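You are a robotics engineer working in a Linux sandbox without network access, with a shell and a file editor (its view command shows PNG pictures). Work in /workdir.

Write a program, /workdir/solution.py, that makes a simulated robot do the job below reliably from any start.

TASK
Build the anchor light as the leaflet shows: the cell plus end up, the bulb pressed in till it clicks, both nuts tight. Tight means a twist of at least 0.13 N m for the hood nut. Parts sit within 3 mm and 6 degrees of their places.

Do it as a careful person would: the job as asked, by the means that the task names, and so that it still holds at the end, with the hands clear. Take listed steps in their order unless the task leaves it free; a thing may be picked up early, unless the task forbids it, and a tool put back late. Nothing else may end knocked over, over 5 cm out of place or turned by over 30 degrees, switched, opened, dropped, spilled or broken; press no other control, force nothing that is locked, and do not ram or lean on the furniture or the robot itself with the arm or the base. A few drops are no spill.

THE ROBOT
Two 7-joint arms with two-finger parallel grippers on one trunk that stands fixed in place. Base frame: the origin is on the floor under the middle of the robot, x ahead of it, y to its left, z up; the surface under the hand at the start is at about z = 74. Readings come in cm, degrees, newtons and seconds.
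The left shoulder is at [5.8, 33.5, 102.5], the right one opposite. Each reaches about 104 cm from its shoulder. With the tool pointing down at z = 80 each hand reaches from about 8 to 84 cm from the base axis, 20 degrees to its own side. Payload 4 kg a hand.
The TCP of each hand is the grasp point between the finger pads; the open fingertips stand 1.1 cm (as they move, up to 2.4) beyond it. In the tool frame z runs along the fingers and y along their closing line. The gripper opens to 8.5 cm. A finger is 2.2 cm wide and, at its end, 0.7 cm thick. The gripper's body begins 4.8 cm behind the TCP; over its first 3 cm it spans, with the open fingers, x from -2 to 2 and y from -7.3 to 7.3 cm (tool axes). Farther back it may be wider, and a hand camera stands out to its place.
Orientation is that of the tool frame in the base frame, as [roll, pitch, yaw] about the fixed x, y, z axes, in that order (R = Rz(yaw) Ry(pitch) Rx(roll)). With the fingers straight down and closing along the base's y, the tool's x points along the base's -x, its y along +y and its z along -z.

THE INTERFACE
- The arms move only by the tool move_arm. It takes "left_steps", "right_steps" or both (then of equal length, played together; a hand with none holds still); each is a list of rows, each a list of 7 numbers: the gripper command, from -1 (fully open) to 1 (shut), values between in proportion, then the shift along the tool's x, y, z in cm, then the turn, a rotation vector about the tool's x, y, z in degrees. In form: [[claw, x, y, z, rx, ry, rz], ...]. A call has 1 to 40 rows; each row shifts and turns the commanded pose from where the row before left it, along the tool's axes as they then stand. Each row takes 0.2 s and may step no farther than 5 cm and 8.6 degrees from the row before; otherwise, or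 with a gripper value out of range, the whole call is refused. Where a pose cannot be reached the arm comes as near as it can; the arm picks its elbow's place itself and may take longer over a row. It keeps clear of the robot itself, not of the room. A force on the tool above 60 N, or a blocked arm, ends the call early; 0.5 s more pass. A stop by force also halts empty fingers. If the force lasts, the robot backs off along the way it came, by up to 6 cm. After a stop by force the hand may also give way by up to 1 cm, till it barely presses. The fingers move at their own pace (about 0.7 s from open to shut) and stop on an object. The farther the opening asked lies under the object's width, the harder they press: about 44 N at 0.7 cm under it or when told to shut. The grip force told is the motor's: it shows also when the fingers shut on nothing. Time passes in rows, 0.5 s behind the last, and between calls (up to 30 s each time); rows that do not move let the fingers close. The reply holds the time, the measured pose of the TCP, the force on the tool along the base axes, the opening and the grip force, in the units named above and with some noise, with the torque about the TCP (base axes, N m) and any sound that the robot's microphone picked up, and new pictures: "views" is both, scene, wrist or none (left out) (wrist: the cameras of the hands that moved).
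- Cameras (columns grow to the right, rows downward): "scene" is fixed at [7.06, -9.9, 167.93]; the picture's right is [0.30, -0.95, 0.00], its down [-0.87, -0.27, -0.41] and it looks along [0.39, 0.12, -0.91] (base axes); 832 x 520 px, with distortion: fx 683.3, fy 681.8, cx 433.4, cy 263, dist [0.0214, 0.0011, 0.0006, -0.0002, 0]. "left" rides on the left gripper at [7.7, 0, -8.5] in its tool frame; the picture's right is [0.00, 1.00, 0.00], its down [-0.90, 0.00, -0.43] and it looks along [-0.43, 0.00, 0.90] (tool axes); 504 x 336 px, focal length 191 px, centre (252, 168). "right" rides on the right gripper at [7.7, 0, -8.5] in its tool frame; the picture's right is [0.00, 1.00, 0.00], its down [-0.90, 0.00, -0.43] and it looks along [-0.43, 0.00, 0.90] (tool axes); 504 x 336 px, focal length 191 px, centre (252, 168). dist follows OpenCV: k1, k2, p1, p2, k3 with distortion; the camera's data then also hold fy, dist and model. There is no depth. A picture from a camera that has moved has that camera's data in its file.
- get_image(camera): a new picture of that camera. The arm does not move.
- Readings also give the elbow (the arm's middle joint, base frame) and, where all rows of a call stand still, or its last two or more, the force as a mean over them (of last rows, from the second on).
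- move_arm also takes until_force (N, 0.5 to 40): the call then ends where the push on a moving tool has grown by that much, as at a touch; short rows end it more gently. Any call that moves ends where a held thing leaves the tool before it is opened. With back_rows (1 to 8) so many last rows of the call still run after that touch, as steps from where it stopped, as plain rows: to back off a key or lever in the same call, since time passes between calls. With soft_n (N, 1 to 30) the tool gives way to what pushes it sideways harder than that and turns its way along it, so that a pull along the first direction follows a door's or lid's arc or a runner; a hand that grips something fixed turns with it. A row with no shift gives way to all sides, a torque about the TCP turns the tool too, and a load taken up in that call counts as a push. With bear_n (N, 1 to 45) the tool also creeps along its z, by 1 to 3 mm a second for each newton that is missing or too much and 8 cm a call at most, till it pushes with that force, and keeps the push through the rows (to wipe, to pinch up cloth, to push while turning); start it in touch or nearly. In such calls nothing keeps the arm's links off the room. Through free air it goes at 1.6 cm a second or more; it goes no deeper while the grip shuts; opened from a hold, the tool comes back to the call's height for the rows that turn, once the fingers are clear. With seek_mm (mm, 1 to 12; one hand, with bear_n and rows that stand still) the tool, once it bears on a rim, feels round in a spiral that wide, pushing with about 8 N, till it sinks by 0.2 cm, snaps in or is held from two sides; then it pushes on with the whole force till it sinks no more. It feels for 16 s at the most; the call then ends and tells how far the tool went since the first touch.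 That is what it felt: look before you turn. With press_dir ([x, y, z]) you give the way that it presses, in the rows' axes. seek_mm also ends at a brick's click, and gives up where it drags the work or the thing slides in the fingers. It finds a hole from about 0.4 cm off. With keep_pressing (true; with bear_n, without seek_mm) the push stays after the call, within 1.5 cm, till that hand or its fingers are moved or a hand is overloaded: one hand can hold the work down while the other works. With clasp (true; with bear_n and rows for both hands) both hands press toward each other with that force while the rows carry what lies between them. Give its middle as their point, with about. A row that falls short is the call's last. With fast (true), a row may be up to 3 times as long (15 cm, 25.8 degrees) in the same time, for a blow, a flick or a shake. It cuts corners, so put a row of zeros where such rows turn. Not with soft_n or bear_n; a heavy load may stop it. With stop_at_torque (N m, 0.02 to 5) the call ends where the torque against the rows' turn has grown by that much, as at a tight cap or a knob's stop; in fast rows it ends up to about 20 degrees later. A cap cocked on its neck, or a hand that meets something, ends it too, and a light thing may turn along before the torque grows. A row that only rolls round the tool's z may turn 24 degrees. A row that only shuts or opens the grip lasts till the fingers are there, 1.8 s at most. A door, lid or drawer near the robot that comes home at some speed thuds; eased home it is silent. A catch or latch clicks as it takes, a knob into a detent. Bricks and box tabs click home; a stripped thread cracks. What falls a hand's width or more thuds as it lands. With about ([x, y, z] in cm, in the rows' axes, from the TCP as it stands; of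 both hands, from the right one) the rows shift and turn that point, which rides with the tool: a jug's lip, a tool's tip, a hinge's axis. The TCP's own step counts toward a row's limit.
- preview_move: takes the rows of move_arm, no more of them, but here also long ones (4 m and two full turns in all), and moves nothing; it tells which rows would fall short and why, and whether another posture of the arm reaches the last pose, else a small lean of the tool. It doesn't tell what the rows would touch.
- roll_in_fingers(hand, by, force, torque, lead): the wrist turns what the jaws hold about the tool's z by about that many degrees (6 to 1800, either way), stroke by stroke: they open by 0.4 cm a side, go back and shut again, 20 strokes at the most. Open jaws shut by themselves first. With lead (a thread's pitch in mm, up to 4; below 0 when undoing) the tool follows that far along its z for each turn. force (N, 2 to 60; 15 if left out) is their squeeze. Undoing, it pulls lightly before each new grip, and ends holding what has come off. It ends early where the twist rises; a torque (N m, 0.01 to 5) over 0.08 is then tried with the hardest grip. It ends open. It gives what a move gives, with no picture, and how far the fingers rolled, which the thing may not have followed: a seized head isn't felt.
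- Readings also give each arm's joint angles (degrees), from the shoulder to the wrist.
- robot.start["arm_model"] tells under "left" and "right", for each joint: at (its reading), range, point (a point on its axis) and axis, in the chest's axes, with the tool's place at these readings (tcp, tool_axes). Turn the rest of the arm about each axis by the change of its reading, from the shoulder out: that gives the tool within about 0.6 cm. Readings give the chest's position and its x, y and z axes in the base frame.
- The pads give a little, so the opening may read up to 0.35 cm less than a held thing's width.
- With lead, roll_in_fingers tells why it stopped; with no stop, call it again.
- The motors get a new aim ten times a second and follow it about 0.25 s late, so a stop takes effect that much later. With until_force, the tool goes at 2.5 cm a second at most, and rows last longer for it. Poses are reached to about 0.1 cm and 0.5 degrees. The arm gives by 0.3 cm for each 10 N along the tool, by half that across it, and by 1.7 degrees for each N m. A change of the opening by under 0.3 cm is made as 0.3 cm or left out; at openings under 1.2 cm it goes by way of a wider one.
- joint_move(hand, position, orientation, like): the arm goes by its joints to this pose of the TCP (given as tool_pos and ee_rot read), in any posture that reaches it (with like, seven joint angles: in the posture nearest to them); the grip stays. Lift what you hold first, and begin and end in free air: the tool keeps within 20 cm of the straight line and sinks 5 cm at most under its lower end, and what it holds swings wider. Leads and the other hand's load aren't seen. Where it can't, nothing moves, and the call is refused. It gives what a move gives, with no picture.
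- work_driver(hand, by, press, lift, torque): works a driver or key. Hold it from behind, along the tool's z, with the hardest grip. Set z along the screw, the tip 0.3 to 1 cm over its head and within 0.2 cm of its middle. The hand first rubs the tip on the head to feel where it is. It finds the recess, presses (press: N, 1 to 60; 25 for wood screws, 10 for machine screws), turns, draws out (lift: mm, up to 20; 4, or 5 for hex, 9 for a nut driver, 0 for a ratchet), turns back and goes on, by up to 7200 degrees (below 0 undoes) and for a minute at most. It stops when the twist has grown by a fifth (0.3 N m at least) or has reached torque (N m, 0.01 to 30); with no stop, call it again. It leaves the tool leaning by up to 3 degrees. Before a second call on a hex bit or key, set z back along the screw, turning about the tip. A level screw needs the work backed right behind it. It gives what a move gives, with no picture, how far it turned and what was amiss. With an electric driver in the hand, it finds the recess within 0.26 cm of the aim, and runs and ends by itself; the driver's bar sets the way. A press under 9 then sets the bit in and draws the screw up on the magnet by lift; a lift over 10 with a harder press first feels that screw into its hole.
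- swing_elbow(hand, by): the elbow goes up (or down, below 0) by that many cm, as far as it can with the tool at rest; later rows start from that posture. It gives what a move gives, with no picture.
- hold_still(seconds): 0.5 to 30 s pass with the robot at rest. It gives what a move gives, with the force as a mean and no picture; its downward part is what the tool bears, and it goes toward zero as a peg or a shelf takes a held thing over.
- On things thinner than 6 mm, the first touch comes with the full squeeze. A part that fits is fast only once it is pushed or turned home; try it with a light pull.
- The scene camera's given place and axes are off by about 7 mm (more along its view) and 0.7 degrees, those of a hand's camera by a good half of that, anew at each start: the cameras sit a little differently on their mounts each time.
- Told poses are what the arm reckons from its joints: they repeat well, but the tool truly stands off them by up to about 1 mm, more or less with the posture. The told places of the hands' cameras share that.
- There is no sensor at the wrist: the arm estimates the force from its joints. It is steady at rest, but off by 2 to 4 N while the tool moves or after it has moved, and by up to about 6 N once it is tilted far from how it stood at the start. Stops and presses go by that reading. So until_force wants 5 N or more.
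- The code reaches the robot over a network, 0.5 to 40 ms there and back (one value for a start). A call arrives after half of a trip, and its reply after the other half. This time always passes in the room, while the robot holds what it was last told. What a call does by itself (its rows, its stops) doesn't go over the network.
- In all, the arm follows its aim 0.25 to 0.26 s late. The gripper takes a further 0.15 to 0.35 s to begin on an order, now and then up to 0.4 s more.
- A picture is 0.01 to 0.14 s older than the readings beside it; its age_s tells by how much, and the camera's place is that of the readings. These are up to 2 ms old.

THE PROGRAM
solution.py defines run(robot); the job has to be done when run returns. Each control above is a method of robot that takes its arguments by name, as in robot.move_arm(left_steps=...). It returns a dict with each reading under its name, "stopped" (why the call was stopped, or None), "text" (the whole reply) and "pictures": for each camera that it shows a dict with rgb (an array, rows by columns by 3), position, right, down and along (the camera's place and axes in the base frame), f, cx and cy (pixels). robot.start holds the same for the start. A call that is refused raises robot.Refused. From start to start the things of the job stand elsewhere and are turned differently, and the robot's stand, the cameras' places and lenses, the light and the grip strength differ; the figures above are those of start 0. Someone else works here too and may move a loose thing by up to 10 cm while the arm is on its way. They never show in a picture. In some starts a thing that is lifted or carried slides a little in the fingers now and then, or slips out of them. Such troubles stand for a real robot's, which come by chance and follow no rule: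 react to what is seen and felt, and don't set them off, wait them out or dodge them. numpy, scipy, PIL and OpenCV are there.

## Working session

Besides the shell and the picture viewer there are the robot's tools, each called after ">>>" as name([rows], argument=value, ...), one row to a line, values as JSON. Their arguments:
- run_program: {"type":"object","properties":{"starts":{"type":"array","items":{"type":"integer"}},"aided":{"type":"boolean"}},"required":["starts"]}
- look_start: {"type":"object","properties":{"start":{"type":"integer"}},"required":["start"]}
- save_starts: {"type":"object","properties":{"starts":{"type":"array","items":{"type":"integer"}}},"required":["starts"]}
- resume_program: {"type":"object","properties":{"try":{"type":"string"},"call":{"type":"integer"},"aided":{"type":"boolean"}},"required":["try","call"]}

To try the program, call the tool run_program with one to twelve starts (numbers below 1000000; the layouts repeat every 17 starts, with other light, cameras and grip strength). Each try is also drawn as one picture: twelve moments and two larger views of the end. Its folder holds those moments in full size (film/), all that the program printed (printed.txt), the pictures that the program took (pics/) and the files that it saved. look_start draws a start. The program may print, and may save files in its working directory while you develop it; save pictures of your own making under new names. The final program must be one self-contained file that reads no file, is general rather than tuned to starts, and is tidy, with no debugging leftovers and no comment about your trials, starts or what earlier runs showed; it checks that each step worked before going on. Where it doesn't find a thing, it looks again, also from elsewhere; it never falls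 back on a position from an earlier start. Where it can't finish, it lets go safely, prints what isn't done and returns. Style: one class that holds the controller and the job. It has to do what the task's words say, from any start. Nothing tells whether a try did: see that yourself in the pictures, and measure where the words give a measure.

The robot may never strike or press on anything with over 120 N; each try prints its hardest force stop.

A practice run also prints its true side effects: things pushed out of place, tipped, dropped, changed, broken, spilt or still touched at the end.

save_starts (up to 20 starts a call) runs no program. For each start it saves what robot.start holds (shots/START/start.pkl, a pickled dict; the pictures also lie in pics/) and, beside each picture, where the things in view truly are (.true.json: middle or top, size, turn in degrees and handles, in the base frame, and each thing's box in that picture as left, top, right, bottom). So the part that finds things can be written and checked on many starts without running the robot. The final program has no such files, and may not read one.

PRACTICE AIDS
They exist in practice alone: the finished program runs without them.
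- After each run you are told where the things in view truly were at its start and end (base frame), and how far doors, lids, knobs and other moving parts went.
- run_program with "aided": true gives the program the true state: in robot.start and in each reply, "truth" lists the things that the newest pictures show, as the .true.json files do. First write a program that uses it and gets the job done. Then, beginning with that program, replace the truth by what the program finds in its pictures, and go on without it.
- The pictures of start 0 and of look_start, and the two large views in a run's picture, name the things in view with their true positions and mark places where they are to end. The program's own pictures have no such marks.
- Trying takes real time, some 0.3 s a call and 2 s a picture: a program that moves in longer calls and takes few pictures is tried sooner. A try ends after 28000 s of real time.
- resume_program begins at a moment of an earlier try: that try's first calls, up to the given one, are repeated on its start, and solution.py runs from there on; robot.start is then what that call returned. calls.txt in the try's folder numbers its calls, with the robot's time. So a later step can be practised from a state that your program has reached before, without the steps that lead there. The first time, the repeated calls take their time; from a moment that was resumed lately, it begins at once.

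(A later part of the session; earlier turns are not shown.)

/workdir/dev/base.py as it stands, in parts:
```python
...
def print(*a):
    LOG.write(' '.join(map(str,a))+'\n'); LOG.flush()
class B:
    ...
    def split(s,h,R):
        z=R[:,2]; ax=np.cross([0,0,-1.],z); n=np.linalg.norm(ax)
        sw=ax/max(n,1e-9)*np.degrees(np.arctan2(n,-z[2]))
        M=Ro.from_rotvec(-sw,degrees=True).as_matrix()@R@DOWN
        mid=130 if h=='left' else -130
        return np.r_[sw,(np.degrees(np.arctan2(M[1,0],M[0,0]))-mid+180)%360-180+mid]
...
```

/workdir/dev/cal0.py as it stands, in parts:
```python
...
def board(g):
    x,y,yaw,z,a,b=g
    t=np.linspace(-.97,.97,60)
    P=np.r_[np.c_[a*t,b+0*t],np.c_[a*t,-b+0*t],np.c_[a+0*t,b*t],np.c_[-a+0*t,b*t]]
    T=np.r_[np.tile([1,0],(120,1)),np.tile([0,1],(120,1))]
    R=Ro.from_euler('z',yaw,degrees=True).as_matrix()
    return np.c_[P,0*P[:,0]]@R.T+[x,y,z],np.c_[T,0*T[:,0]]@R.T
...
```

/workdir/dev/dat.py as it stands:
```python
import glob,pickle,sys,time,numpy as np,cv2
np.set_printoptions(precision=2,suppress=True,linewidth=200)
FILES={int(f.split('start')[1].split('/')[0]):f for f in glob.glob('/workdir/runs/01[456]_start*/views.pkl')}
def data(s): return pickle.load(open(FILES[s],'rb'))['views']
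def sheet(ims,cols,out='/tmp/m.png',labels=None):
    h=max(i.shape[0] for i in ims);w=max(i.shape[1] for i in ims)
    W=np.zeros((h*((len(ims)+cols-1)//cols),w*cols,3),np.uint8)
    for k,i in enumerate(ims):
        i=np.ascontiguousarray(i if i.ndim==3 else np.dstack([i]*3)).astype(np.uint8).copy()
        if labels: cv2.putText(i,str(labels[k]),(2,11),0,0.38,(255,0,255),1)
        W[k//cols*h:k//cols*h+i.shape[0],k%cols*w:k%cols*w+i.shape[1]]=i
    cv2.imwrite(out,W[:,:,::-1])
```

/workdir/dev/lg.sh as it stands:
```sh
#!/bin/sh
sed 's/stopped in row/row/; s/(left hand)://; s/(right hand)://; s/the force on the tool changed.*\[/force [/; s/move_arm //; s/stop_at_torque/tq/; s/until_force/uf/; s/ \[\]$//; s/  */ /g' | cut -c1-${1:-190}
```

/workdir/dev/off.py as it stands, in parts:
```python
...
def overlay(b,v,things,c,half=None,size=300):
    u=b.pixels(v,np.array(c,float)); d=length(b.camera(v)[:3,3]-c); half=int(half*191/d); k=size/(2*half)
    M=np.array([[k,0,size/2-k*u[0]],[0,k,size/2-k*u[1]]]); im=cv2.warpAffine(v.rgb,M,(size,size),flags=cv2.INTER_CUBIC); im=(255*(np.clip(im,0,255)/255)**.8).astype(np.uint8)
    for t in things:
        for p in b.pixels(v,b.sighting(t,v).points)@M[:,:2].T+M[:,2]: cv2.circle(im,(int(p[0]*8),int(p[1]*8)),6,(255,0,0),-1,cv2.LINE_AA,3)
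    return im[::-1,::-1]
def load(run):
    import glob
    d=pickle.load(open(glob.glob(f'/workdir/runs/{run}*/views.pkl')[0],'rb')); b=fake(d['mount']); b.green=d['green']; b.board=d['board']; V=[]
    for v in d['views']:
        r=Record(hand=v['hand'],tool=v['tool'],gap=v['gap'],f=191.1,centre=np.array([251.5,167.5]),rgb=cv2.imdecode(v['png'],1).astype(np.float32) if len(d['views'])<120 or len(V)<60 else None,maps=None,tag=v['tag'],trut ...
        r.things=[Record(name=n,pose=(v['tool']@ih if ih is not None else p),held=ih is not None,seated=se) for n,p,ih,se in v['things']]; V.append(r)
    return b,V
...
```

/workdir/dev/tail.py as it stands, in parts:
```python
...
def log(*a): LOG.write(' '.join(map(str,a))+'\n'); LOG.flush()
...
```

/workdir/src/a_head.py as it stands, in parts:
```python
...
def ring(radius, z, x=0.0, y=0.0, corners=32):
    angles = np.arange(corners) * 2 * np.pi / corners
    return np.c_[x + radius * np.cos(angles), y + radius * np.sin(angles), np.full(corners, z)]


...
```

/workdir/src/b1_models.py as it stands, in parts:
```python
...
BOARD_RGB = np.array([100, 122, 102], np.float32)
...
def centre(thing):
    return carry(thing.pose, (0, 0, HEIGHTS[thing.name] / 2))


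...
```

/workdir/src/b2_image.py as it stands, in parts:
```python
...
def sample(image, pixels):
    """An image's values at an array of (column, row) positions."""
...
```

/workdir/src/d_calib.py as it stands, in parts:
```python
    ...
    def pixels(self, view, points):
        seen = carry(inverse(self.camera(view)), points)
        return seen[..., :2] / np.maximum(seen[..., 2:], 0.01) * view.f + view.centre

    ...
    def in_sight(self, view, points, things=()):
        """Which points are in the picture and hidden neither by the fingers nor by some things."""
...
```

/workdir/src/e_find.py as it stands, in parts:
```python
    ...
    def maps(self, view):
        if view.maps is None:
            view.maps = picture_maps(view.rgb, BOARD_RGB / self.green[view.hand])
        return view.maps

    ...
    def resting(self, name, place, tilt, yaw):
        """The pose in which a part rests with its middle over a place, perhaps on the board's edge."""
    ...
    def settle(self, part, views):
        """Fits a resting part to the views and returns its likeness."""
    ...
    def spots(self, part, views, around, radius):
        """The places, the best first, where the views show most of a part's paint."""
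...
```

View /workdir/runs/021_start36/film.png

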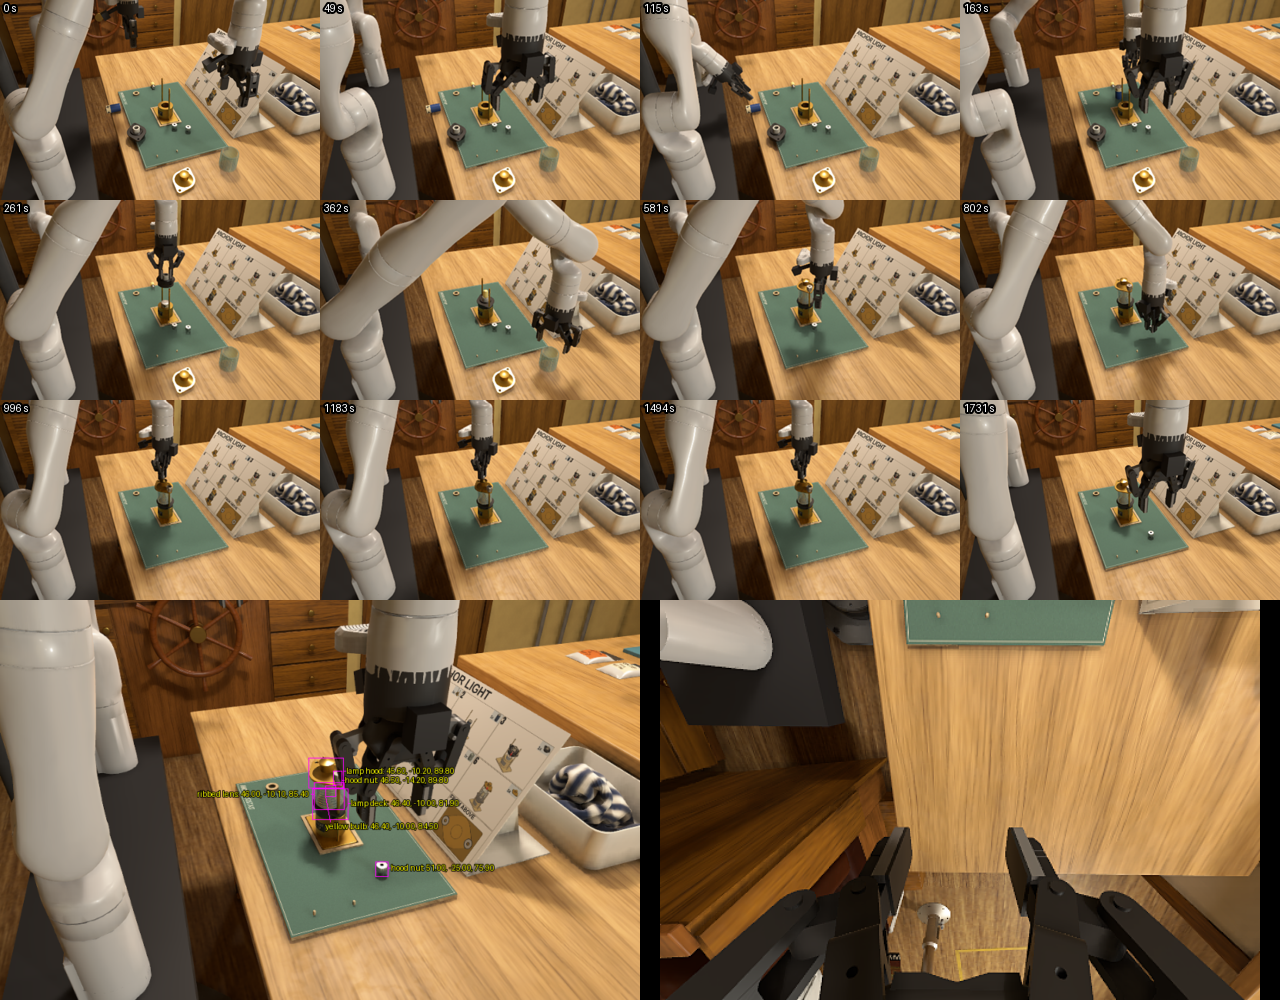

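```bash
cd /workdir && cat > /tmp/c3.py <<'E'
import pickle,sys,glob
d=pickle.load(open(glob.glob(f'/workdir/runs/{sys.argv[1]}*/views.pkl')[0],'rb'))
for i in range(int(sys.argv[2]),min(int(sys.argv[3]),len(d['views']))):
    v=d['views'][i]
    print(i,v['tag'],v['hand'][0],v['time'],v['tool'][:3,3].round(1),' ; '.join(f"{t['name'].split()[-1]} {t['centre']} y{t['yaw']:.0f} t{t['tilt']}" for t in v['truth'] if t['name'].split()[-1] in sys.argv[4:]))
E
python3 /tmp/c3.py 021_start36 43 82 base hood lens; grep -n -A14 "PLAN nut right seats=True \[ 47.14" runs/021_start36/log.txt | cut -c1-200; awk '$2>560 && $2<625' runs/021_start36/calls.txt; grep -A22 "TWIST 4 " runs/021_start39/log.txt | dev/lg.sh
```

```text
43 watch r 416.1 [46.7 -9.9 95.4] lens [46.5, -10.0, 85.2] y-173 t0 ; hood [46.6, -9.9, 92.8] y89 t1 ; base [46.5, -10.0, 82.4] y-90 t0
44 confirm r 424.2 [ 46.6 -10.   97.2] lens [46.5, -10.0, 85.2] y-173 t0 ; hood [46.5, -10.0, 89.6] y90 t0 ; base [46.5, -10.0, 82.4] y-90 t0
45 inspect r 430.1 [ 50.2 -22.6  88.9] lens [46.5, -10.0, 85.2] y-173 t0 ; hood [46.5, -10.0, 89.6] y90 t0 ; base [46.5, -10.0, 82.4] y-90 t0
46 inspect r 434.6 [ 52.2 -23.   88.9] lens [46.5, -10.0, 85.2] y-173 t0 ; hood [46.5, -10.0, 89.6] y90 t0 ; base [46.5, -10.0, 82.4] y-90 t0
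47 pick r 447.1 [ 51.4 -21.9  82.2] lens [46.5, -10.0, 85.2] y-173 t0 ; hood [46.5, -10.0, 89.6] y90 t0 ; base [46.5, -10.0, 82.4] y-90 t0
48 watch r 461.1 [ 46.5 -14.1  94.8] lens [46.5, -10.0, 85.2] y-173 t0 ; hood [46.5, -10.0, 89.6] y90 t0 ; base [46.5, -10.0, 82.4] y-90 t0
49 confirm r 569.2 [ 46.6 -14.   97.2] lens [46.6, -10.0, 85.2] y-173 t0 ; hood [46.6, -9.9, 89.6] y90 t0 ; base [46.5, -10.0, 82.4] y-90 t0
50 inspect r 576.6 [ 46.4 -20.2  88.9] lens [46.6, -10.0, 85.2] y-173 t0 ; hood [46.6, -9.9, 89.6] y90 t0 ; base [46.5, -10.0, 82.4] y-90 t0
51 inspect r 581.0 [ 48.4 -19.6  88.9] lens [46.6, -10.0, 85.2] y-173 t0 ; hood [46.6, -9.9, 89.6] y90 t0 ; base [46.5, -10.0, 82.4] y-90 t0
52 pick r 597.3 [ 47.1 -18.9  82.2] lens [46.6, -10.0, 85.2] y-173 t0 ; hood [46.6, -9.9, 89.6] y90 t0 ; base [46.5, -10.0, 82.4] y-90 t0
53 watch r 613.4 [46.7 -5.8 94.6] lens [46.0, -10.3, 85.6] y-167 t5 ; hood [45.6, -10.2, 90.2] y103 t4 ; base [46.5, -10.3, 82.7] y-88 t2
54 watch r 624.9 [46.7 -6.  92.5] lens [46.1, -10.3, 85.6] y-168 t4 ; hood [45.8, -10.2, 90.1] y103 t3 ; base [46.6, -10.3, 82.6] y-89 t2
55 inspect l 697.8 [46.6 -4.7 88.9] lens [46.1, -10.0, 85.6] y-169 t3 ; hood [45.7, -10.0, 90.1] y102 t2 ; base [46.5, -10.0, 82.6] y-90 t2
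56 inspect r 709.7 [46.6 -7.8 93.9] lens [46.1, -10.0, 85.6] y-169 t3 ; hood [45.7, -10.0, 90.1] y102 t2 ; base [46.5, -10.0, 82.6] y-90 t2
57 inspect r 715.0 [ 50.4 -10.2  93.9] lens [46.1, -10.0, 85.6] y-169 t3 ; hood [45.7, -10.0, 90.1] y102 t2 ; base [46.5, -10.0, 82.6] y-90 t2
58 inspect r 722.3 [ 52.6 -11.5  93.8] lens [46.1, -10.0, 85.6] y-169 t3 ; hood [45.7, -10.0, 90.1] y102 t2 ; base [46.5, -10.0, 82.6] y-90 t2
59 inspect r 731.0 [ 50.3 -10.   93.9] lens [46.1, -10.0, 85.6] y-169 t3 ; hood [45.7, -10.0, 90.1] y102 t2 ; base [46.5, -10.0, 82.6] y-90 t2
60 inspect r 738.4 [ 52.6 -11.4  93.8] lens [46.1, -10.0, 85.6] y-169 t3 ; hood [45.7, -10.0, 90.1] y102 t2 ; base [46.5, -10.0, 82.6] y-90 t2
61 pick r 749.7 [ 53.2 -10.2  81.7] lens [46.1, -10.0, 85.6] y-169 t3 ; hood [45.7, -10.0, 90.1] y102 t2 ; base [46.5, -10.0, 82.6] y-90 t2
62 watch r 767.9 [ 55.7 -23.3  80.6] lens [46.1, -10.0, 85.6] y-169 t3 ; hood [45.7, -10.0, 90.1] y102 t2 ; base [46.5, -10.0, 82.6] y-90 t2
63 inspect r 778.9 [ 54.4 -22.7  88.9] lens [46.1, -10.0, 85.6] y-169 t3 ; hood [45.7, -10.0, 90.1] y102 t2 ; base [46.5, -10.0, 82.6] y-90 t2
64 inspect r 783.3 [ 56.4 -23.2  88.9] lens [46.1, -10.0, 85.6] y-169 t3 ; hood [45.7, -10.0, 90.1] y102 t2 ; base [46.5, -10.0, 82.6] y-90 t2
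65 pick r 790.6 [ 55.7 -22.7  81.8] lens [46.1, -10.0, 85.6] y-169 t3 ; hood [45.7, -10.0, 90.1] y102 t2 ; base [46.5, -10.0, 82.6] y-90 t2
66 watch r 803.5 [ 50.6 -25.2  80.6] lens [46.1, -10.0, 85.6] y-169 t4 ; hood [45.7, -10.0, 90.1] y102 t2 ; base [46.5, -10.0, 82.6] y-90 t2
67 inspect r 812.4 [ 49.8 -25.7  88.9] lens [46.1, -10.0, 85.6] y-169 t4 ; hood [45.7, -10.0, 90.1] y102 t2 ; base [46.5, -10.0, 82.6] y-90 t2
68 inspect r 816.9 [ 51.9 -26.2  88.9] lens [46.1, -10.0, 85.6] y-169 t4 ; hood [45.7, -10.0, 90.1] y102 t2 ; base [46.5, -10.0, 82.6] y-90 t2
69 pick r 826.5 [ 51.  -25.1  81.8] lens [46.1, -10.0, 85.6] y-169 t4 ; hood [45.7, -10.0, 90.1] y102 t2 ; base [46.5, -10.0, 82.6] y-90 t2
70 watch r 844.0 [46.1  4.7 80.6] lens [46.1, -10.0, 85.6] y-169 t4 ; hood [45.7, -10.0, 90.1] y102 t2 ; base [46.5, -10.0, 82.6] y-90 t2
71 inspect l 860.6 [45.4  5.8 88.9] lens [46.1, -10.0, 85.6] y-169 t4 ; hood [45.7, -10.0, 90.1] y102 t2 ; base [46.5, -10.0, 82.6] y-90 t2
72 inspect l 865.0 [47.4  6.4 88.9] lens [46.1, -10.0, 85.6] y-169 t4 ; hood [45.7, -10.0, 90.1] y102 t2 ; base [46.5, -10.0, 82.6] y-90 t2
73 pick l 874.3 [45.   4.3 81.6] lens [46.1, -10.0, 85.6] y-169 t4 ; hood [45.7, -10.0, 90.1] y102 t2 ; base [46.5, -10.0, 82.6] y-90 t2
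74 watch l 895.9 [ 49.2 -24.7  80.7] lens [46.1, -10.0, 85.6] y-169 t4 ; hood [45.7, -10.0, 90.1] y102 t2 ; base [46.5, -10.0, 82.6] y-90 t2
75 inspect r 913.4 [ 49.8 -25.7  88.9] lens [46.1, -10.0, 85.6] y-169 t4 ; hood [45.7, -10.0, 90.1] y102 t2 ; base [46.5, -10.0, 82.6] y-90 t2
76 inspect r 917.9 [ 52.  -26.3  88.9] lens [46.1, -10.0, 85.6] y-169 t4 ; hood [45.7, -10.0, 90.1] y102 t2 ; base [46.5, -10.0, 82.6] y-90 t2
77 pick r 927.4 [ 51.3 -25.2  82.2] lens [46.1, -10.0, 85.6] y-169 t4 ; hood [45.7, -10.0, 90.1] y102 t2 ; base [46.5, -10.0, 82.6] y-90 t2
78 watch r 941.5 [46.6 -6.2 94.7] lens [46.1, -10.0, 85.6] y-169 t4 ; hood [45.7, -10.0, 90.1] y102 t2 ; base [46.5, -10.0, 82.6] y-90 t2
79 watch r 953.5 [46.5 -5.6 92.5] lens [46.1, -10.0, 85.6] y-168 t4 ; hood [45.7, -10.0, 90.1] y102 t2 ; base [46.5, -10.0, 82.6] y-90 t2
80 watch r 1126.7 [ 51.3 -24.8  81.2] lens [46.0, -10.1, 85.4] y-169 t4 ; hood [45.6, -10.2, 89.8] y101 t4 ; base [46.4, -10.0, 82.4] y-90 t0
81 inspect r 1138.6 [ 49.8 -25.7  88.8] lens [46.0, -10.1, 85.4] y-169 t4 ; hood [45.6, -10.2, 89.8] y101 t4 ; base [46.4, -10.0, 82.4] y-90 t0
127:PLAN nut right seats=True [ 47.14 -18.9   78.16] lean 0 yaw -219 cost 13.5 open 4.2 -> [46.63 -5.85 92.59] lean 0 yaw -45 cost 3.1 open 3.2 6.1s t=581.0
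128-  settle nut v52 0.58 [ 47.07 -18.81  75.9 ] err [ 0.07  0.09 -0.  ] tilt 0/0
129-    lower -0.08 [-0.09 -0.  ]
130-    gap 2.04 38.0 Tz 0.16 yaw -206
131-    gap 2.04 37.6 Tz -0.13 yaw -206
132-    gap 2.04 38.1 Tz 0.18 yaw -45
133-  fit/watch nut v53 0.46 moved [0.01 0.01 0.17] [0.01 0.85 0.01] err [ 0.16 -0.07 -0.21] tilt 1/0
134-  fit/seat base v53 0.47 moved [-0.05 -0.39  0.  ] [-0.08  0.03 -0.09] err [ 0.05 -0.04 -0.28] tilt 0/2 yaw -2.3
135-     move_arm {'until_force': 7} right [46.65 -6.32 93.1 ] F [0.7, 1.2, 0.9] Tz 0.26 g 2.04 t 616.5 | stopped in row 7 (right hand): the force on the tool changed by as much as  []
136-    lower 1.23 [ 0.03 -0.05]
137-     move_arm {'until_force': 9} right [46.6  -6.29 93.1 ] F [1.0, 1.8, 0.4] Tz 0.02 g 2.04 t 617.7 | stopped in row 4 (right hand): the force on the tool changed by as much as  []
138-    lower 1.23 [-0.02 -0.02]
139-     move_arm {'bear_n': 12, 'seek_mm': 3} right [46.69 -5.98 92.46] F [-0.5, 3.5, 1.0] Tz 0.14 g 2.04 t 622.7 | stopped in row 6 (right hand): it sank and bears again, or is held from two []
140-     move_arm {'until_force': 7} right [46.69 -5.98 92.46] F [-0.6, 3.4, 1.1] Tz 0.16 g 2.04 t 623.9 | stopped in row 3 (right hand): the force on the tool changed by as much as  []
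141-    lower 1.40 [0. 0.]
273 565.5 s move_arm
274 566.6 s move_arm
275 568.2 s move_arm
276 569.2 s hold_still
277 569.2 s get_image
278 569.4 s preview_move
279 573.2 s move_arm
280 575.5 s move_arm
281 576.6 s hold_still
282 576.6 s get_image
283 576.6 s preview_move
284 580.0 s move_arm
285 581.0 s hold_still
286 581.0 s get_image
287 584.9 s preview_move
288 591.0 s move_arm
289 596.3 s move_arm
290 597.3 s hold_still
291 597.4 s get_image
292 598.5 s move_arm
293 600.6 s move_arm
294 602.5 s move_arm
295 604.2 s move_arm
296 610.0 s move_arm
297 612.4 s move_arm
298 613.4 s hold_still
299 613.4 s get_image
300 614.6 s move_arm
301 616.5 s move_arm
302 617.7 s move_arm
303 622.7 s move_arm
304 623.9 s move_arm
305 624.9 s hold_still
 TWIST 4 838.8
 state hood [46.5, 5.0, 89.6] y89 t0 ; nut [46.5, 9.1, 89.7] y-24 t0 ; nut [46.4, 0.9, 89.7] y-69 t0 ; base [46.4, 5.0, 82.4] y-91 t0
 gap 1.95 29.8 Tz 0.08 yaw -45
 {'tq': 0.27} right [46.4 0.99 91.86] F [-0.7, 1.1, 2.3] Tz 0.2 g 1.95 t 856.9 | row 3 the torque grew by the amount asked; the com
 gap 1.95 29.8 Tz 0.29 yaw -50
 {'tq': 0.27} right [46.42 0.94 91.96] F [0.6, -0.1, 1.5] Tz 0.09 g 1.95 t 864.3 | 
 gap 1.95 30.1 Tz 0.11 yaw -46
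 {'tq': 0.27} right [46.38 0.99 91.94] F [0.2, -2.0, 0.2] Tz 0.23 g 1.99 t 871.3 | row 3 the torque grew by the amount asked; the com
 gap 1.99 34.6 Tz 0.2 yaw -53
 {'tq': 0.27} right [46.43 0.96 91.95] F [1.7, 0.2, -0.1] Tz 0.05 g 2.04 t 876.7 | row 8 the torque grew by the amount asked; the com
 gap 2.04 39.3 Tz 0.08 yaw -55
 {'tq': 0.27} right [46.35 1.05 91.92] F [-1.6, 1.4, 1.3] Tz 0.15 g 2.04 t 881.9 | row 2 the torque grew by the amount asked; the com
 gap 2.04 39.7 Tz 0.15 yaw -56
 {'tq': 0.27} right [46.42 1. 91.94] F [-0.7, -0.8, 0.0] Tz -0.07 g 2.08 t 886.0 | row 2 the torque grew by the amount asked; the com
 TWIST 149 886.0
 state hood [46.5, 5.0, 89.6] y89 t0 ; nut [46.5, 9.1, 89.7] y-24 t0 ; nut [46.4, 0.9, 89.7] y-69 t0 ; base [46.4, 5.0, 82.4] y-91 t0
 gap 1.95 29.8 Tz -0.05 yaw 134
 {'tq': 0.27} left [46.43 9.18 91.82] F [-1.6, -0.9, -0.1] Tz 0.01 g 1.95 t 903.8 | row 2 the torque grew by the amount asked; the comm
 gap 1.95 29.7 Tz -0.03 yaw 131
 {'tq': 0.27} left [46.43 9.19 91.82] F [-2.0, -0.1, 1.2] Tz 0.13 g 1.99 t 908.8 | row 2 the torque grew by the amount asked; the comm
 TWIST 5 908.8
 state hood [46.5, 5.0, 89.6] y89 t0 ; nut [46.5, 9.1, 89.7] y-24 t0 ; nut [46.4, 0.9, 89.7] y-69 t0 ; base [46.4, 5.0, 82.4] y-91 t0
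TROUBLE NoneType: None 912.5
```

```bash
cd /workdir && cat > /tmp/c4.py <<'E'
import sys; sys.path.insert(0,'/workdir/dev')
from off import *
b,V=load('021_start37'); print(b.green)
c=np.array([37.7,-19.3,78.0]); ims=[];ims2=[]
for v in V[:11]:
    if b.in_sight(v,c[None])[0] and len(ims)<5:
        ims.append(overlay(b,v,[],c,6,256))
        m=b.maps(v); w=Record(**vars(v)); w.rgb=np.dstack([m.paints['glass']*255]*3); ims2.append(overlay(b,w,[],c,6,256))
        rgb=sample(v.rgb,b.pixels(v,c+ring(1.5,0)))*BOARD_RGB/b.green[v.hand]; r,g,bl=np.log(rgb+8).T
        print(v.hand,np.round([np.mean(bl-g),np.mean(r-g+.4*(bl-g)),g.mean()],2),sample(m.paints['glass'],b.pixels(v,c+ring(1.5,0))).mean())
cv2.imwrite('/tmp/m.png',np.vstack([np.hstack(ims),np.hstack(ims2)])[:,:,::-1])
b.things=[t for t in V[11].things if t.name in('fixtures','base','deck','hood')]
p=Record(name='lens',pose=b.board)
print(b.spots(p,V[1:11],b.board[:2,3],48))
p.pose=b.resting('lens',c,0,0); print(b.settle(p,V[1:11]),centre(p))
E
OMP_NUM_THREADS=1 python3 /tmp/c4.py
```

```text
{'left': array([ 92.88, 113.46,  97.  ], dtype=float32), 'right': array([ 80.35, 105.  ,  92.41], dtype=float32)}
left [-0.14 -0.16  4.77] 0.80922526
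left [-0.15 -0.17  4.73] 0.7775718
left [-0.14 -0.14  4.94] 0.97162795
left [-0.16 -0.14  4.92] 0.9557734
right [-0.16 -0.16  4.75] 0.74169165
[[ 37.06 -20.81  77.9 ]
 [ 29.06  15.59  77.9 ]
 [  9.46 -28.81  77.  ]
 [ 55.06 -12.01  77.9 ]
 [ 55.06   9.99  77.9 ]
 [ 54.26 -20.41  77.9 ]]
0.0 [ 37.67 -19.32  78.07]
```

View /tmp/m.png

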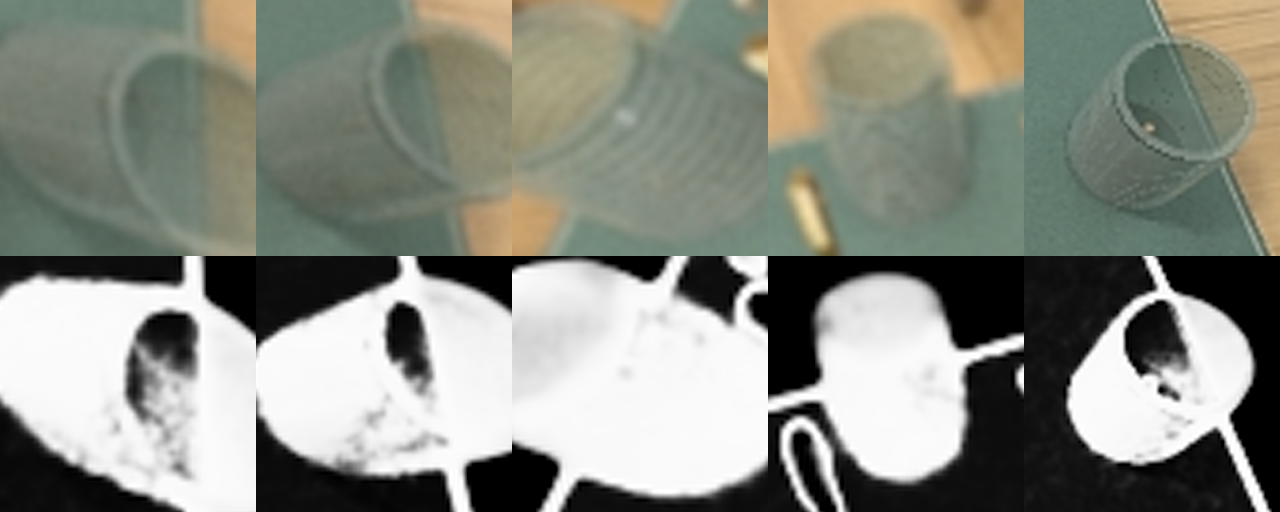

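```bash
cd /workdir; ls; wc -l src/*; cat src/a_head.py src/b1_models.py
```

```text
dev
pics
runs
shots
solution.py
src
start0
  125 src/a_head.py
  206 src/b1_models.py
   95 src/b2_image.py
  153 src/c_motion.py
   86 src/d_calib.py
  137 src/e_find.py
   93 src/f_locate.py
   74 src/g_plan.py
  257 src/h_job.py
 1226 total
"""Builds the anchor light in the leaflet's order: cell, deck, bulb, lens, hood, two nuts.

Lengths are in cm and angles in degrees. A pose is a 4x4 matrix in the robot's base frame.
Every thing has a shape, made of convex solids, in a frame of its own: the origin lies in the
middle of its foot and z points to the end that is up in the finished light. The same shapes
serve to find the things in the hand cameras' pictures and to keep the hands clear of them.
"""
from functools import lru_cache, partial
from itertools import product
from types import SimpleNamespace as Record

import cv2
import numpy as np
from scipy.optimize import least_squares
from scipy.spatial import ConvexHull
from scipy.spatial.transform import Rotation


# ---------------------------------------------------------------------------------- geometry

def pose(place=(0, 0, 0), turn=(0, 0, 0)):
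    """The pose at a place, turned by a rotation vector."""
    result = np.eye(4)
    result[:3, :3] = Rotation.from_rotvec(turn, degrees=True).as_matrix()
    result[:3, 3] = place
    return result


def yawed(angle):
    return pose(turn=(0, 0, angle))


def pitched(angle):
    return pose(turn=(0, angle, 0))


def shifted(frame, x=0.0, y=0.0, z=0.0):
    """The pose moved along the base's axes."""
    result = frame.copy()
    result[:3, 3] += x, y, z
    return result


def turn_of(frame):
    return Rotation.from_matrix(frame[:3, :3]).as_rotvec(degrees=True)


def carry(frame, points):
    """Points given in a frame, in the coordinates in which that frame is given."""
    return np.asarray(points) @ frame[:3, :3].T + frame[:3, 3]


def heading(vector):
    return np.degrees(np.arctan2(vector[1], vector[0]))


def wrap(angle):
    return (angle + 180) % 360 - 180


def unit(vectors):
    return vectors / np.maximum(np.linalg.norm(vectors, axis=-1, keepdims=True), 1e-9)


inverse, length = np.linalg.inv, np.linalg.norm
DOWN = pitched(180)


def ring(radius, z, x=0.0, y=0.0, corners=32):
    angles = np.arange(corners) * 2 * np.pi / corners
    return np.c_[x + radius * np.cos(angles), y + radius * np.sin(angles), np.full(corners, z)]


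def solid(paint, *outlines):
    """The convex hull of some points: its planes, and points along its edges and over its faces.

    Each of these points comes with its edge's direction and the normals of the two faces there.
    """
    hull = ConvexHull(np.vstack(outlines))
    normals, samples = hull.equations[:, :3], []
    for face, corner in product(range(len(normals)), range(3)):
        other = hull.neighbors[face, corner]
        if face < other:
            a, b = hull.points[np.delete(hull.simplices[face], corner)]
            count = int(np.ceil(length(b - a) / 0.4))
            samples += [[a + (b - a) * (i + 0.5) / count, (b - a) / count, normals[face],
                         normals[other]] for i in range(count)]
    points, steps, left, right = np.array(samples).transpose(1, 0, 2)
    corners, middle = hull.points[hull.vertices], (hull.min_bound + hull.max_bound) / 2
    return Record(paint=paint, planes=np.unique(hull.equations.round(4), axis=0), corners=corners,
                  middle=middle, radius=length(corners - middle, axis=1).max(), points=points,
                  steps=steps, left=left, right=right, crease=(left * right).sum(1) < 0.6)


def lathe(paint, *profile, x=0.0, y=0.0):
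    """A round solid from (radius, height) pairs."""
    corners = 32 if max(radius for radius, _ in profile) > 0.6 else 16
    return solid(paint, *[ring(radius, z, x, y, corners) for radius, z in profile])


def box(x, y, z):
    return np.array(list(product(x, y, z)), float)


def flange(paint, radius, ear, heights):
    """The plate of the deck or hood: a disc drawn out to an ear at each rod."""
    return solid(paint, *[ring(r, z, x) for z in heights
                          for r, x in ((radius, 0), (ear, ROD), (ear, -ROD))])


def hole(radius, z, x=0.0):
    return lathe('hole', (radius, z), (radius, z + 0.01), x=x)


def distance(piece, points):
    """About how near some points come to a solid; below zero if one is inside."""
    return (points @ piece.planes[:, :3].T + piece.planes[:, 3]).max(1).min()


def cloud(shape):
    """Points over a shape's surface, thinned to about one every half centimetre."""
    points = np.vstack([piece.points for piece in shape])
    return points[np.unique((points / 0.45).round(), axis=0, return_index=True)[1]]


# --------------------------------------------------------------------------- the kit, the robot

TABLE_Z, BOARD_Z = 74.0, 74.9
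BOARD_HALF = np.array([15.0, 24.0])
LINE_HALF = np.array([14.59, 23.57])    # the white line round the board
LEAFLET_FOOT, LEAFLET_SLOPE, LEAFLET_TOP = 16.2, 0.55, 101.0    # it leans back behind the board
ROD = 4.1                               # from the light's axis to each rod

SHAPES = {
    'fixtures': [solid('wood', box((-4.37, 4.37), (-6.5, 6.5), (0, 0.45))),
                 lathe('wood', (1.55, 0), (1.55, 0.8), x=-7.4, y=19.0),
                 *[lathe('wood', (0.3, 0), (0.3, 0.8), x=x, y=-20.4) for x in (-3.2, -10.1)]],
    'base': [solid('brass', box((-5.58, 5.58), (-3.55, 3.55), (0, 0.5))),
             lathe('brass', (2.97, 0.5), (2.97, 5.0)), hole(1.7, 5.0),
             *[lathe('brass', (0.3, 0.5), (0.3, 14.95), x=x) for x in (-ROD, ROD)]],
    'cell': [lathe('blue', (1.64, 0), (1.64, 4.2)), lathe('pale', (1.64, 4.2), (1.64, 5.95)),
             lathe('pale', (0.45, 5.95), (0.45, 6.1))],
    'deck': [lathe('dark', (3.0, 0), (3.0, 1.9)), flange('dark', 3.45, 0.9, (1.9, 2.2)),
             lathe('dark', (2.3, 2.2), (2.2, 2.65)), lathe('pale', (1.24, 2.65), (1.24, 4.0)),
             hole(0.72, 4.0), hole(0.38, 2.2, -ROD), hole(0.38, 2.2, ROD)],
    'bulb': [lathe('pale', (0.7, 0), (0.7, 1.76)),
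             lathe('yellow', (0.94, 1.76), (0.94, 3.95), (0.8, 4.35), (0.5, 4.6), (0.1, 4.7))],
    'lens': [lathe('glass', (2.76, 0), (2.76, 6.2)), lathe('bore', (2.33, -0.01), (2.33, 0)),
             lathe('bore', (2.33, 6.2), (2.33, 6.21))],
    'hood': [lathe('brass', (2.3, 0), (2.3, 0.6)), flange('brass', 3.47, 0.9, (0.6, 0.95)),
             lathe('brass', (2.78, 1.0), (1.1, 2.0)),
             lathe('brass', (1.45, 2.8), (1.45, 3.35), (0.9, 3.6)),
             hole(0.38, 0.95, -ROD), hole(0.38, 0.95, ROD)],
    'nut': [lathe('pale', (0.65, 0), (0.65, 0.75)), lathe('pale', (1.02, 0.75), (1.02, 2.0)),
            hole(0.3, -0.01), hole(0.3, 2.0)],
}
CLOUDS = {name: cloud(shape) for name, shape in SHAPES.items()}
HEIGHTS = {name: max(piece.corners[:, 2].max() for piece in shape) for name, shape in SHAPES.items()}
RADII = {'cell': 1.7, 'deck': 3.4, 'bulb': 1.1, 'lens': 2.8, 'hood': 3.4, 'nut': 1.0}
EARED = 'deck', 'hood'

# How far a thing may move and turn, along and about x, y and z, when it is fitted to pictures.
LEVEL, LEANING = (2, 2, 0.03, 0.2, 0.2, 30), (2, 2, 0.1, 3, 3, 30)
NESTED, IN_HAND = (0.2, 0.2, 0.01, 0.05, 0.05, 0.15), (0.03, 0.01, 0.1, 0.1, 0.5, 0.5)

# Colours as means and spreads of (blueness, tint, log brightness), in a picture that is balanced
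# so that the board has the colour BOARD_RGB.
BOARD_RGB = np.array([100, 122, 102], np.float32)
PAINTS = {
    'board': ((-0.16, -0.26, 4.8), (0.03, 0.03, 0.25)),
    'wood': ((-0.45, 0.08, 5.05), (0.08, 0.035, 0.3)),
    'blue': ((0.42, -0.16, 4.0), (0.14, 0.08, 0.35)),
    'brass': ((-0.85, -0.04, 4.7), (0.25, 0.07, 0.45)),
    'yellow': ((-0.6, -0.15, 5.1), (0.12, 0.05, 0.35)),
    'dark': ((-0.11, 0.03, 4.1), (0.05, 0.05, 0.4)),
    'pale': ((-0.15, 0.02, 5.0), (0.1, 0.05, 0.4)),
    'glass': ((-0.17, -0.12, 4.85), (0.07, 0.07, 0.17)),
    'bore': ((-0.17, -0.12, 4.85), (0.07, 0.07, 0.17)),
    'hole': ((-0.12, 0.02, 3.5), (0.15, 0.1, 0.5)),
}

# For each part: the paint that marks it and the height of that paint's middle when it rests; the
# tilts at which it can rest; its width where it is held and how far under that the jaws aim; the
# heights on it of the fingertips when it is taken from its top and of the grip when it is taken
# from its side; how high its foot is over the board once it is seated, how much higher it is
# where it first meets the light, and how near its full depth it has to go to count as seated.
PARTS = {
    'cell': Record(paint='blue', level=2.0, tilts=(0, 90, 180), width=3.3, squeeze=1.5,
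                   tips=4.8, side=4.2, seat=0.5, entry=4.5, margin=1.0),
    'deck': Record(paint='dark', level=2.0, tilts=(0,), width=2.4, squeeze=1.5,
                   tips=2.75, side=None, seat=5.0, entry=8.1, margin=0.8),
    'bulb': Record(paint='yellow', level=1.0, tilts=(0, 90), width=1.9, squeeze=0.3,
                   tips=2.5, side=3.3, seat=7.3, entry=1.7, margin=0.8),
    'lens': Record(paint='glass', level=3.0, tilts=(0, 90), width=5.5, squeeze=0.4,
                   tips=4.45, side=4.2, seat=7.2, entry=4.7, margin=0.27),
    'hood': Record(paint='brass', level=1.3, tilts=(0,), width=2.9, squeeze=1.5,
                   tips=2.35, side=None, seat=12.9, entry=1.5, margin=0.3),
    'nut': Record(paint='pale', level=1.7, tilts=(0, 90, 180), width=2.0, squeeze=0.75,
                  tips=0.9, side=1.7, seat=14.4, entry=0.6, margin=0.3),
}
ORDER = 'cell', 'deck', 'bulb', 'lens', 'hood', 'nut', 'nut'
LIKELY = 0.42           # the least likeness at which a thing counts as seen
SEEN_SEATED = 0.3
ROOMY = 1.8             # more room than this round the hand is no gain
STROKE = 90             # how far a nut is turned with one grip
FLAT = 45               # from one of its flats to the next
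PITCH = 0.1             # how far it sinks in a turn
AJAR = 2.75             # the opening at which the fingers pass round it and miss the hood's knob
TWIST = 0.27            # N m; a nut is tight from 0.13 on, and the reading is noisy

SIDE = {'left': 1, 'right': -1}
FULL_GAP = 8.51
SHOULDER, UPPER_ARM, FOREARM, WRIST = np.array([5.8, 33.5, 102.5]), 42.1, 31.4, 31.0
ELBOW_UP = [-40, 20, -25, 80, 10, 80, 95]       # joint angles of either arm at rest


def centre(thing):
    return carry(thing.pose, (0, 0, HEIGHTS[thing.name] / 2))


def tilt_of(thing):
    return np.degrees(np.arccos(np.clip(thing.pose[2, 2], -1, 1)))


def overlap(thing, other):
    """How deep one thing would reach into another."""
    points = np.vstack([CLOUDS[thing.name], [piece.middle for piece in SHAPES[thing.name]]])
    points = carry(inverse(other.pose) @ thing.pose, points)
    return -min(distance(piece, points) for piece in SHAPES[other.name])


def stances(name, frame):
    """The poses that are all one to a part and whose y axis is level, to grip it along."""
    step = 180 if name in EARED or abs(frame[2, 2]) < 0.7 else 10
    return [frame @ yawed(spin) for spin in range(0, 360, step)]


def holds(name):
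    """The ways to hold a part: the tool's pose in its frame, the width between the pads, and
    whether it can be seated so. A slant of 0 comes from its top, 90 from its side."""
    facts, top = PARTS[name], HEIGHTS[name]

    def hold(height, slant=0, depth=0.0, aside=0.0, roll=0, width=facts.width):
        tool = (pose((0, 0, height)) @ pitched(slant) @ yawed(roll) @ DOWN
                @ pose((-aside, 0, depth - fingertip(width))))
        return Record(tool=tool, width=round(width, 1), seats=slant == 0 or name == 'bulb' and not roll)

    if name in EARED:
        return [hold(facts.tips, roll=roll) for roll in range(0, 180, 10)]
    result, radius = [hold(facts.tips)], min(facts.width / 2, 1.7)
    for sign in (1, -1):
        result += [hold(facts.side, sign * slant, radius - 0.5, sign * 0.45) for slant in (20, 35, 45, 55, 70)]
        result += [hold(top / 2, sign * slant, radius - 0.9) for slant in (125, 135, 145) if 180 in facts.tilts]
        result += [hold(top * share, sign * 90, radius / 2) for share in (0.26, 0.45, 0.65, 0.9)]
        result += [hold(top / 2, sign * 90, radius / 2, aside, roll, top)
                   for aside, roll in product((-0.6, 0.6), (90, 270)) if radius < 1.2]
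    return result


def claw(opening):
    """The gripper's command for an opening."""
    return float(np.clip(1 - 2 * opening / FULL_GAP, -1, 1))


def row(opening, change=np.eye(4)):
    """A row of move_arm that makes a change of pose."""
    return [claw(opening), *change[:3, 3].tolist(), *turn_of(change).tolist()]


def fingertip(gap):
    """How far the fingertips stand beyond the TCP at an opening."""
    return np.interp(gap, (2.0, 4.2, 5.6, 7.0, FULL_GAP), (2.35, 2.2, 1.95, 1.6, 1.1))


@lru_cache(maxsize=None)
def hand_shape(gap):
    """The hand and wrist in the tool frame; the fingers and their links come first."""
    tip, pad = fingertip(gap), gap / 2
    finger = [box((-1.1, 1.1), (pad, pad + 0.7), (tip,)),
              box((-1.1, 1.1), (pad, pad + 1.5), (tip - 0.9, tip - 3.75))]
    link = [box((-1.4, 1.4), (pad, pad + 2.0), (tip - 3.75,)),
            box((-2, 2), (pad - 0.3, pad + 3.2), (tip - 5.3,)),
            box((-2, 2), (0.5, max(6.4, pad + 3)), (-7,)), box((-2, 2), (0, 4.5), (-10,))]
    pieces = [np.vstack(piece) * (1, side, 1) for piece in (finger, link) for side in (1, -1)]
    pieces += [np.vstack([ring(3.8, z, corners=12) for z in (-7.8, -15)]),
               np.vstack([ring(4.9, z, corners=12) for z in (-15, -36)]),
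               box((-6, 10.3), (-1.9, 1.9), (-12, -7.8)), box((0, 8), (-4.5, 4.5), (-21, -14))]
    return [solid('finger' if i < 2 else 'hand', piece) for i, piece in enumerate(pieces)]


def swing_twist(hand, tool):
    """A tool's lean (a rotation vector) and its yaw, counted so that the wrist never winds up."""
    axis = np.cross((0, 0, -1), tool[:3, 2])
    swing = unit(axis) * np.degrees(np.arctan2(length(axis), -tool[2, 2]))
    middle = 130 * SIDE[hand]
    return np.r_[swing, middle + wrap(heading((pose(turn=-swing) @ tool @ DOWN)[:, 0]) - middle)]


def between(hand, start, end, step, turn):
    """The poses after start up to end, at most so many cm and degrees apart."""
    a, b = swing_twist(hand, start), swing_twist(hand, end)
    way = end[:3, 3] - start[:3, 3]
    count = max(1, int(np.ceil(max(length(way) / step,
                                   (length((b - a)[:3]) + abs(b - a)[3]) / turn))))
    poses = []
    for share in np.arange(1, count + 1) / count:
        angles = a + (b - a) * share
        poses.append(pose(start[:3, 3] + way * share, angles[:3]) @ yawed(angles[3]) @ DOWN)
    return poses


def strain(hand, tool):
    """How awkward a pose is for an arm with its elbow up; infinite where it is out of reach."""
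    shoulder = SHOULDER * (1, SIDE[hand], 1)
    wrist = carry(tool, (0, 0, -WRIST))
    reach = length(wrist - shoulder)
    if not 25 < reach < UPPER_ARM + FOREARM - 0.7:
        return np.inf
    along = (wrist - shoulder) / reach
    up = unit(np.array([0, 0, 1]) - along * along[2])
    out = 0.95 * up + 0.31 * SIDE[hand] * np.cross(up, along)
    near = (UPPER_ARM ** 2 - FOREARM ** 2 + reach ** 2) / (2 * reach)
    elbow = shoulder + along * near + out * np.sqrt(UPPER_ARM ** 2 - near ** 2)
    forearm = unit(wrist - elbow) @ tool[:3, :3]
    bend, roll = np.degrees(np.arccos(forearm[2])), heading(forearm)
    twist = swing_twist(hand, tool)[3] - 130 * SIDE[hand]
    if bend > 112 or abs(roll) > 150 or abs(twist) > 145:
        return np.inf
    return ((reach - 48) / 20) ** 2 + ((bend - 60) / 45) ** 4 + (roll / 130) ** 4 + (twist / 130) ** 4
```

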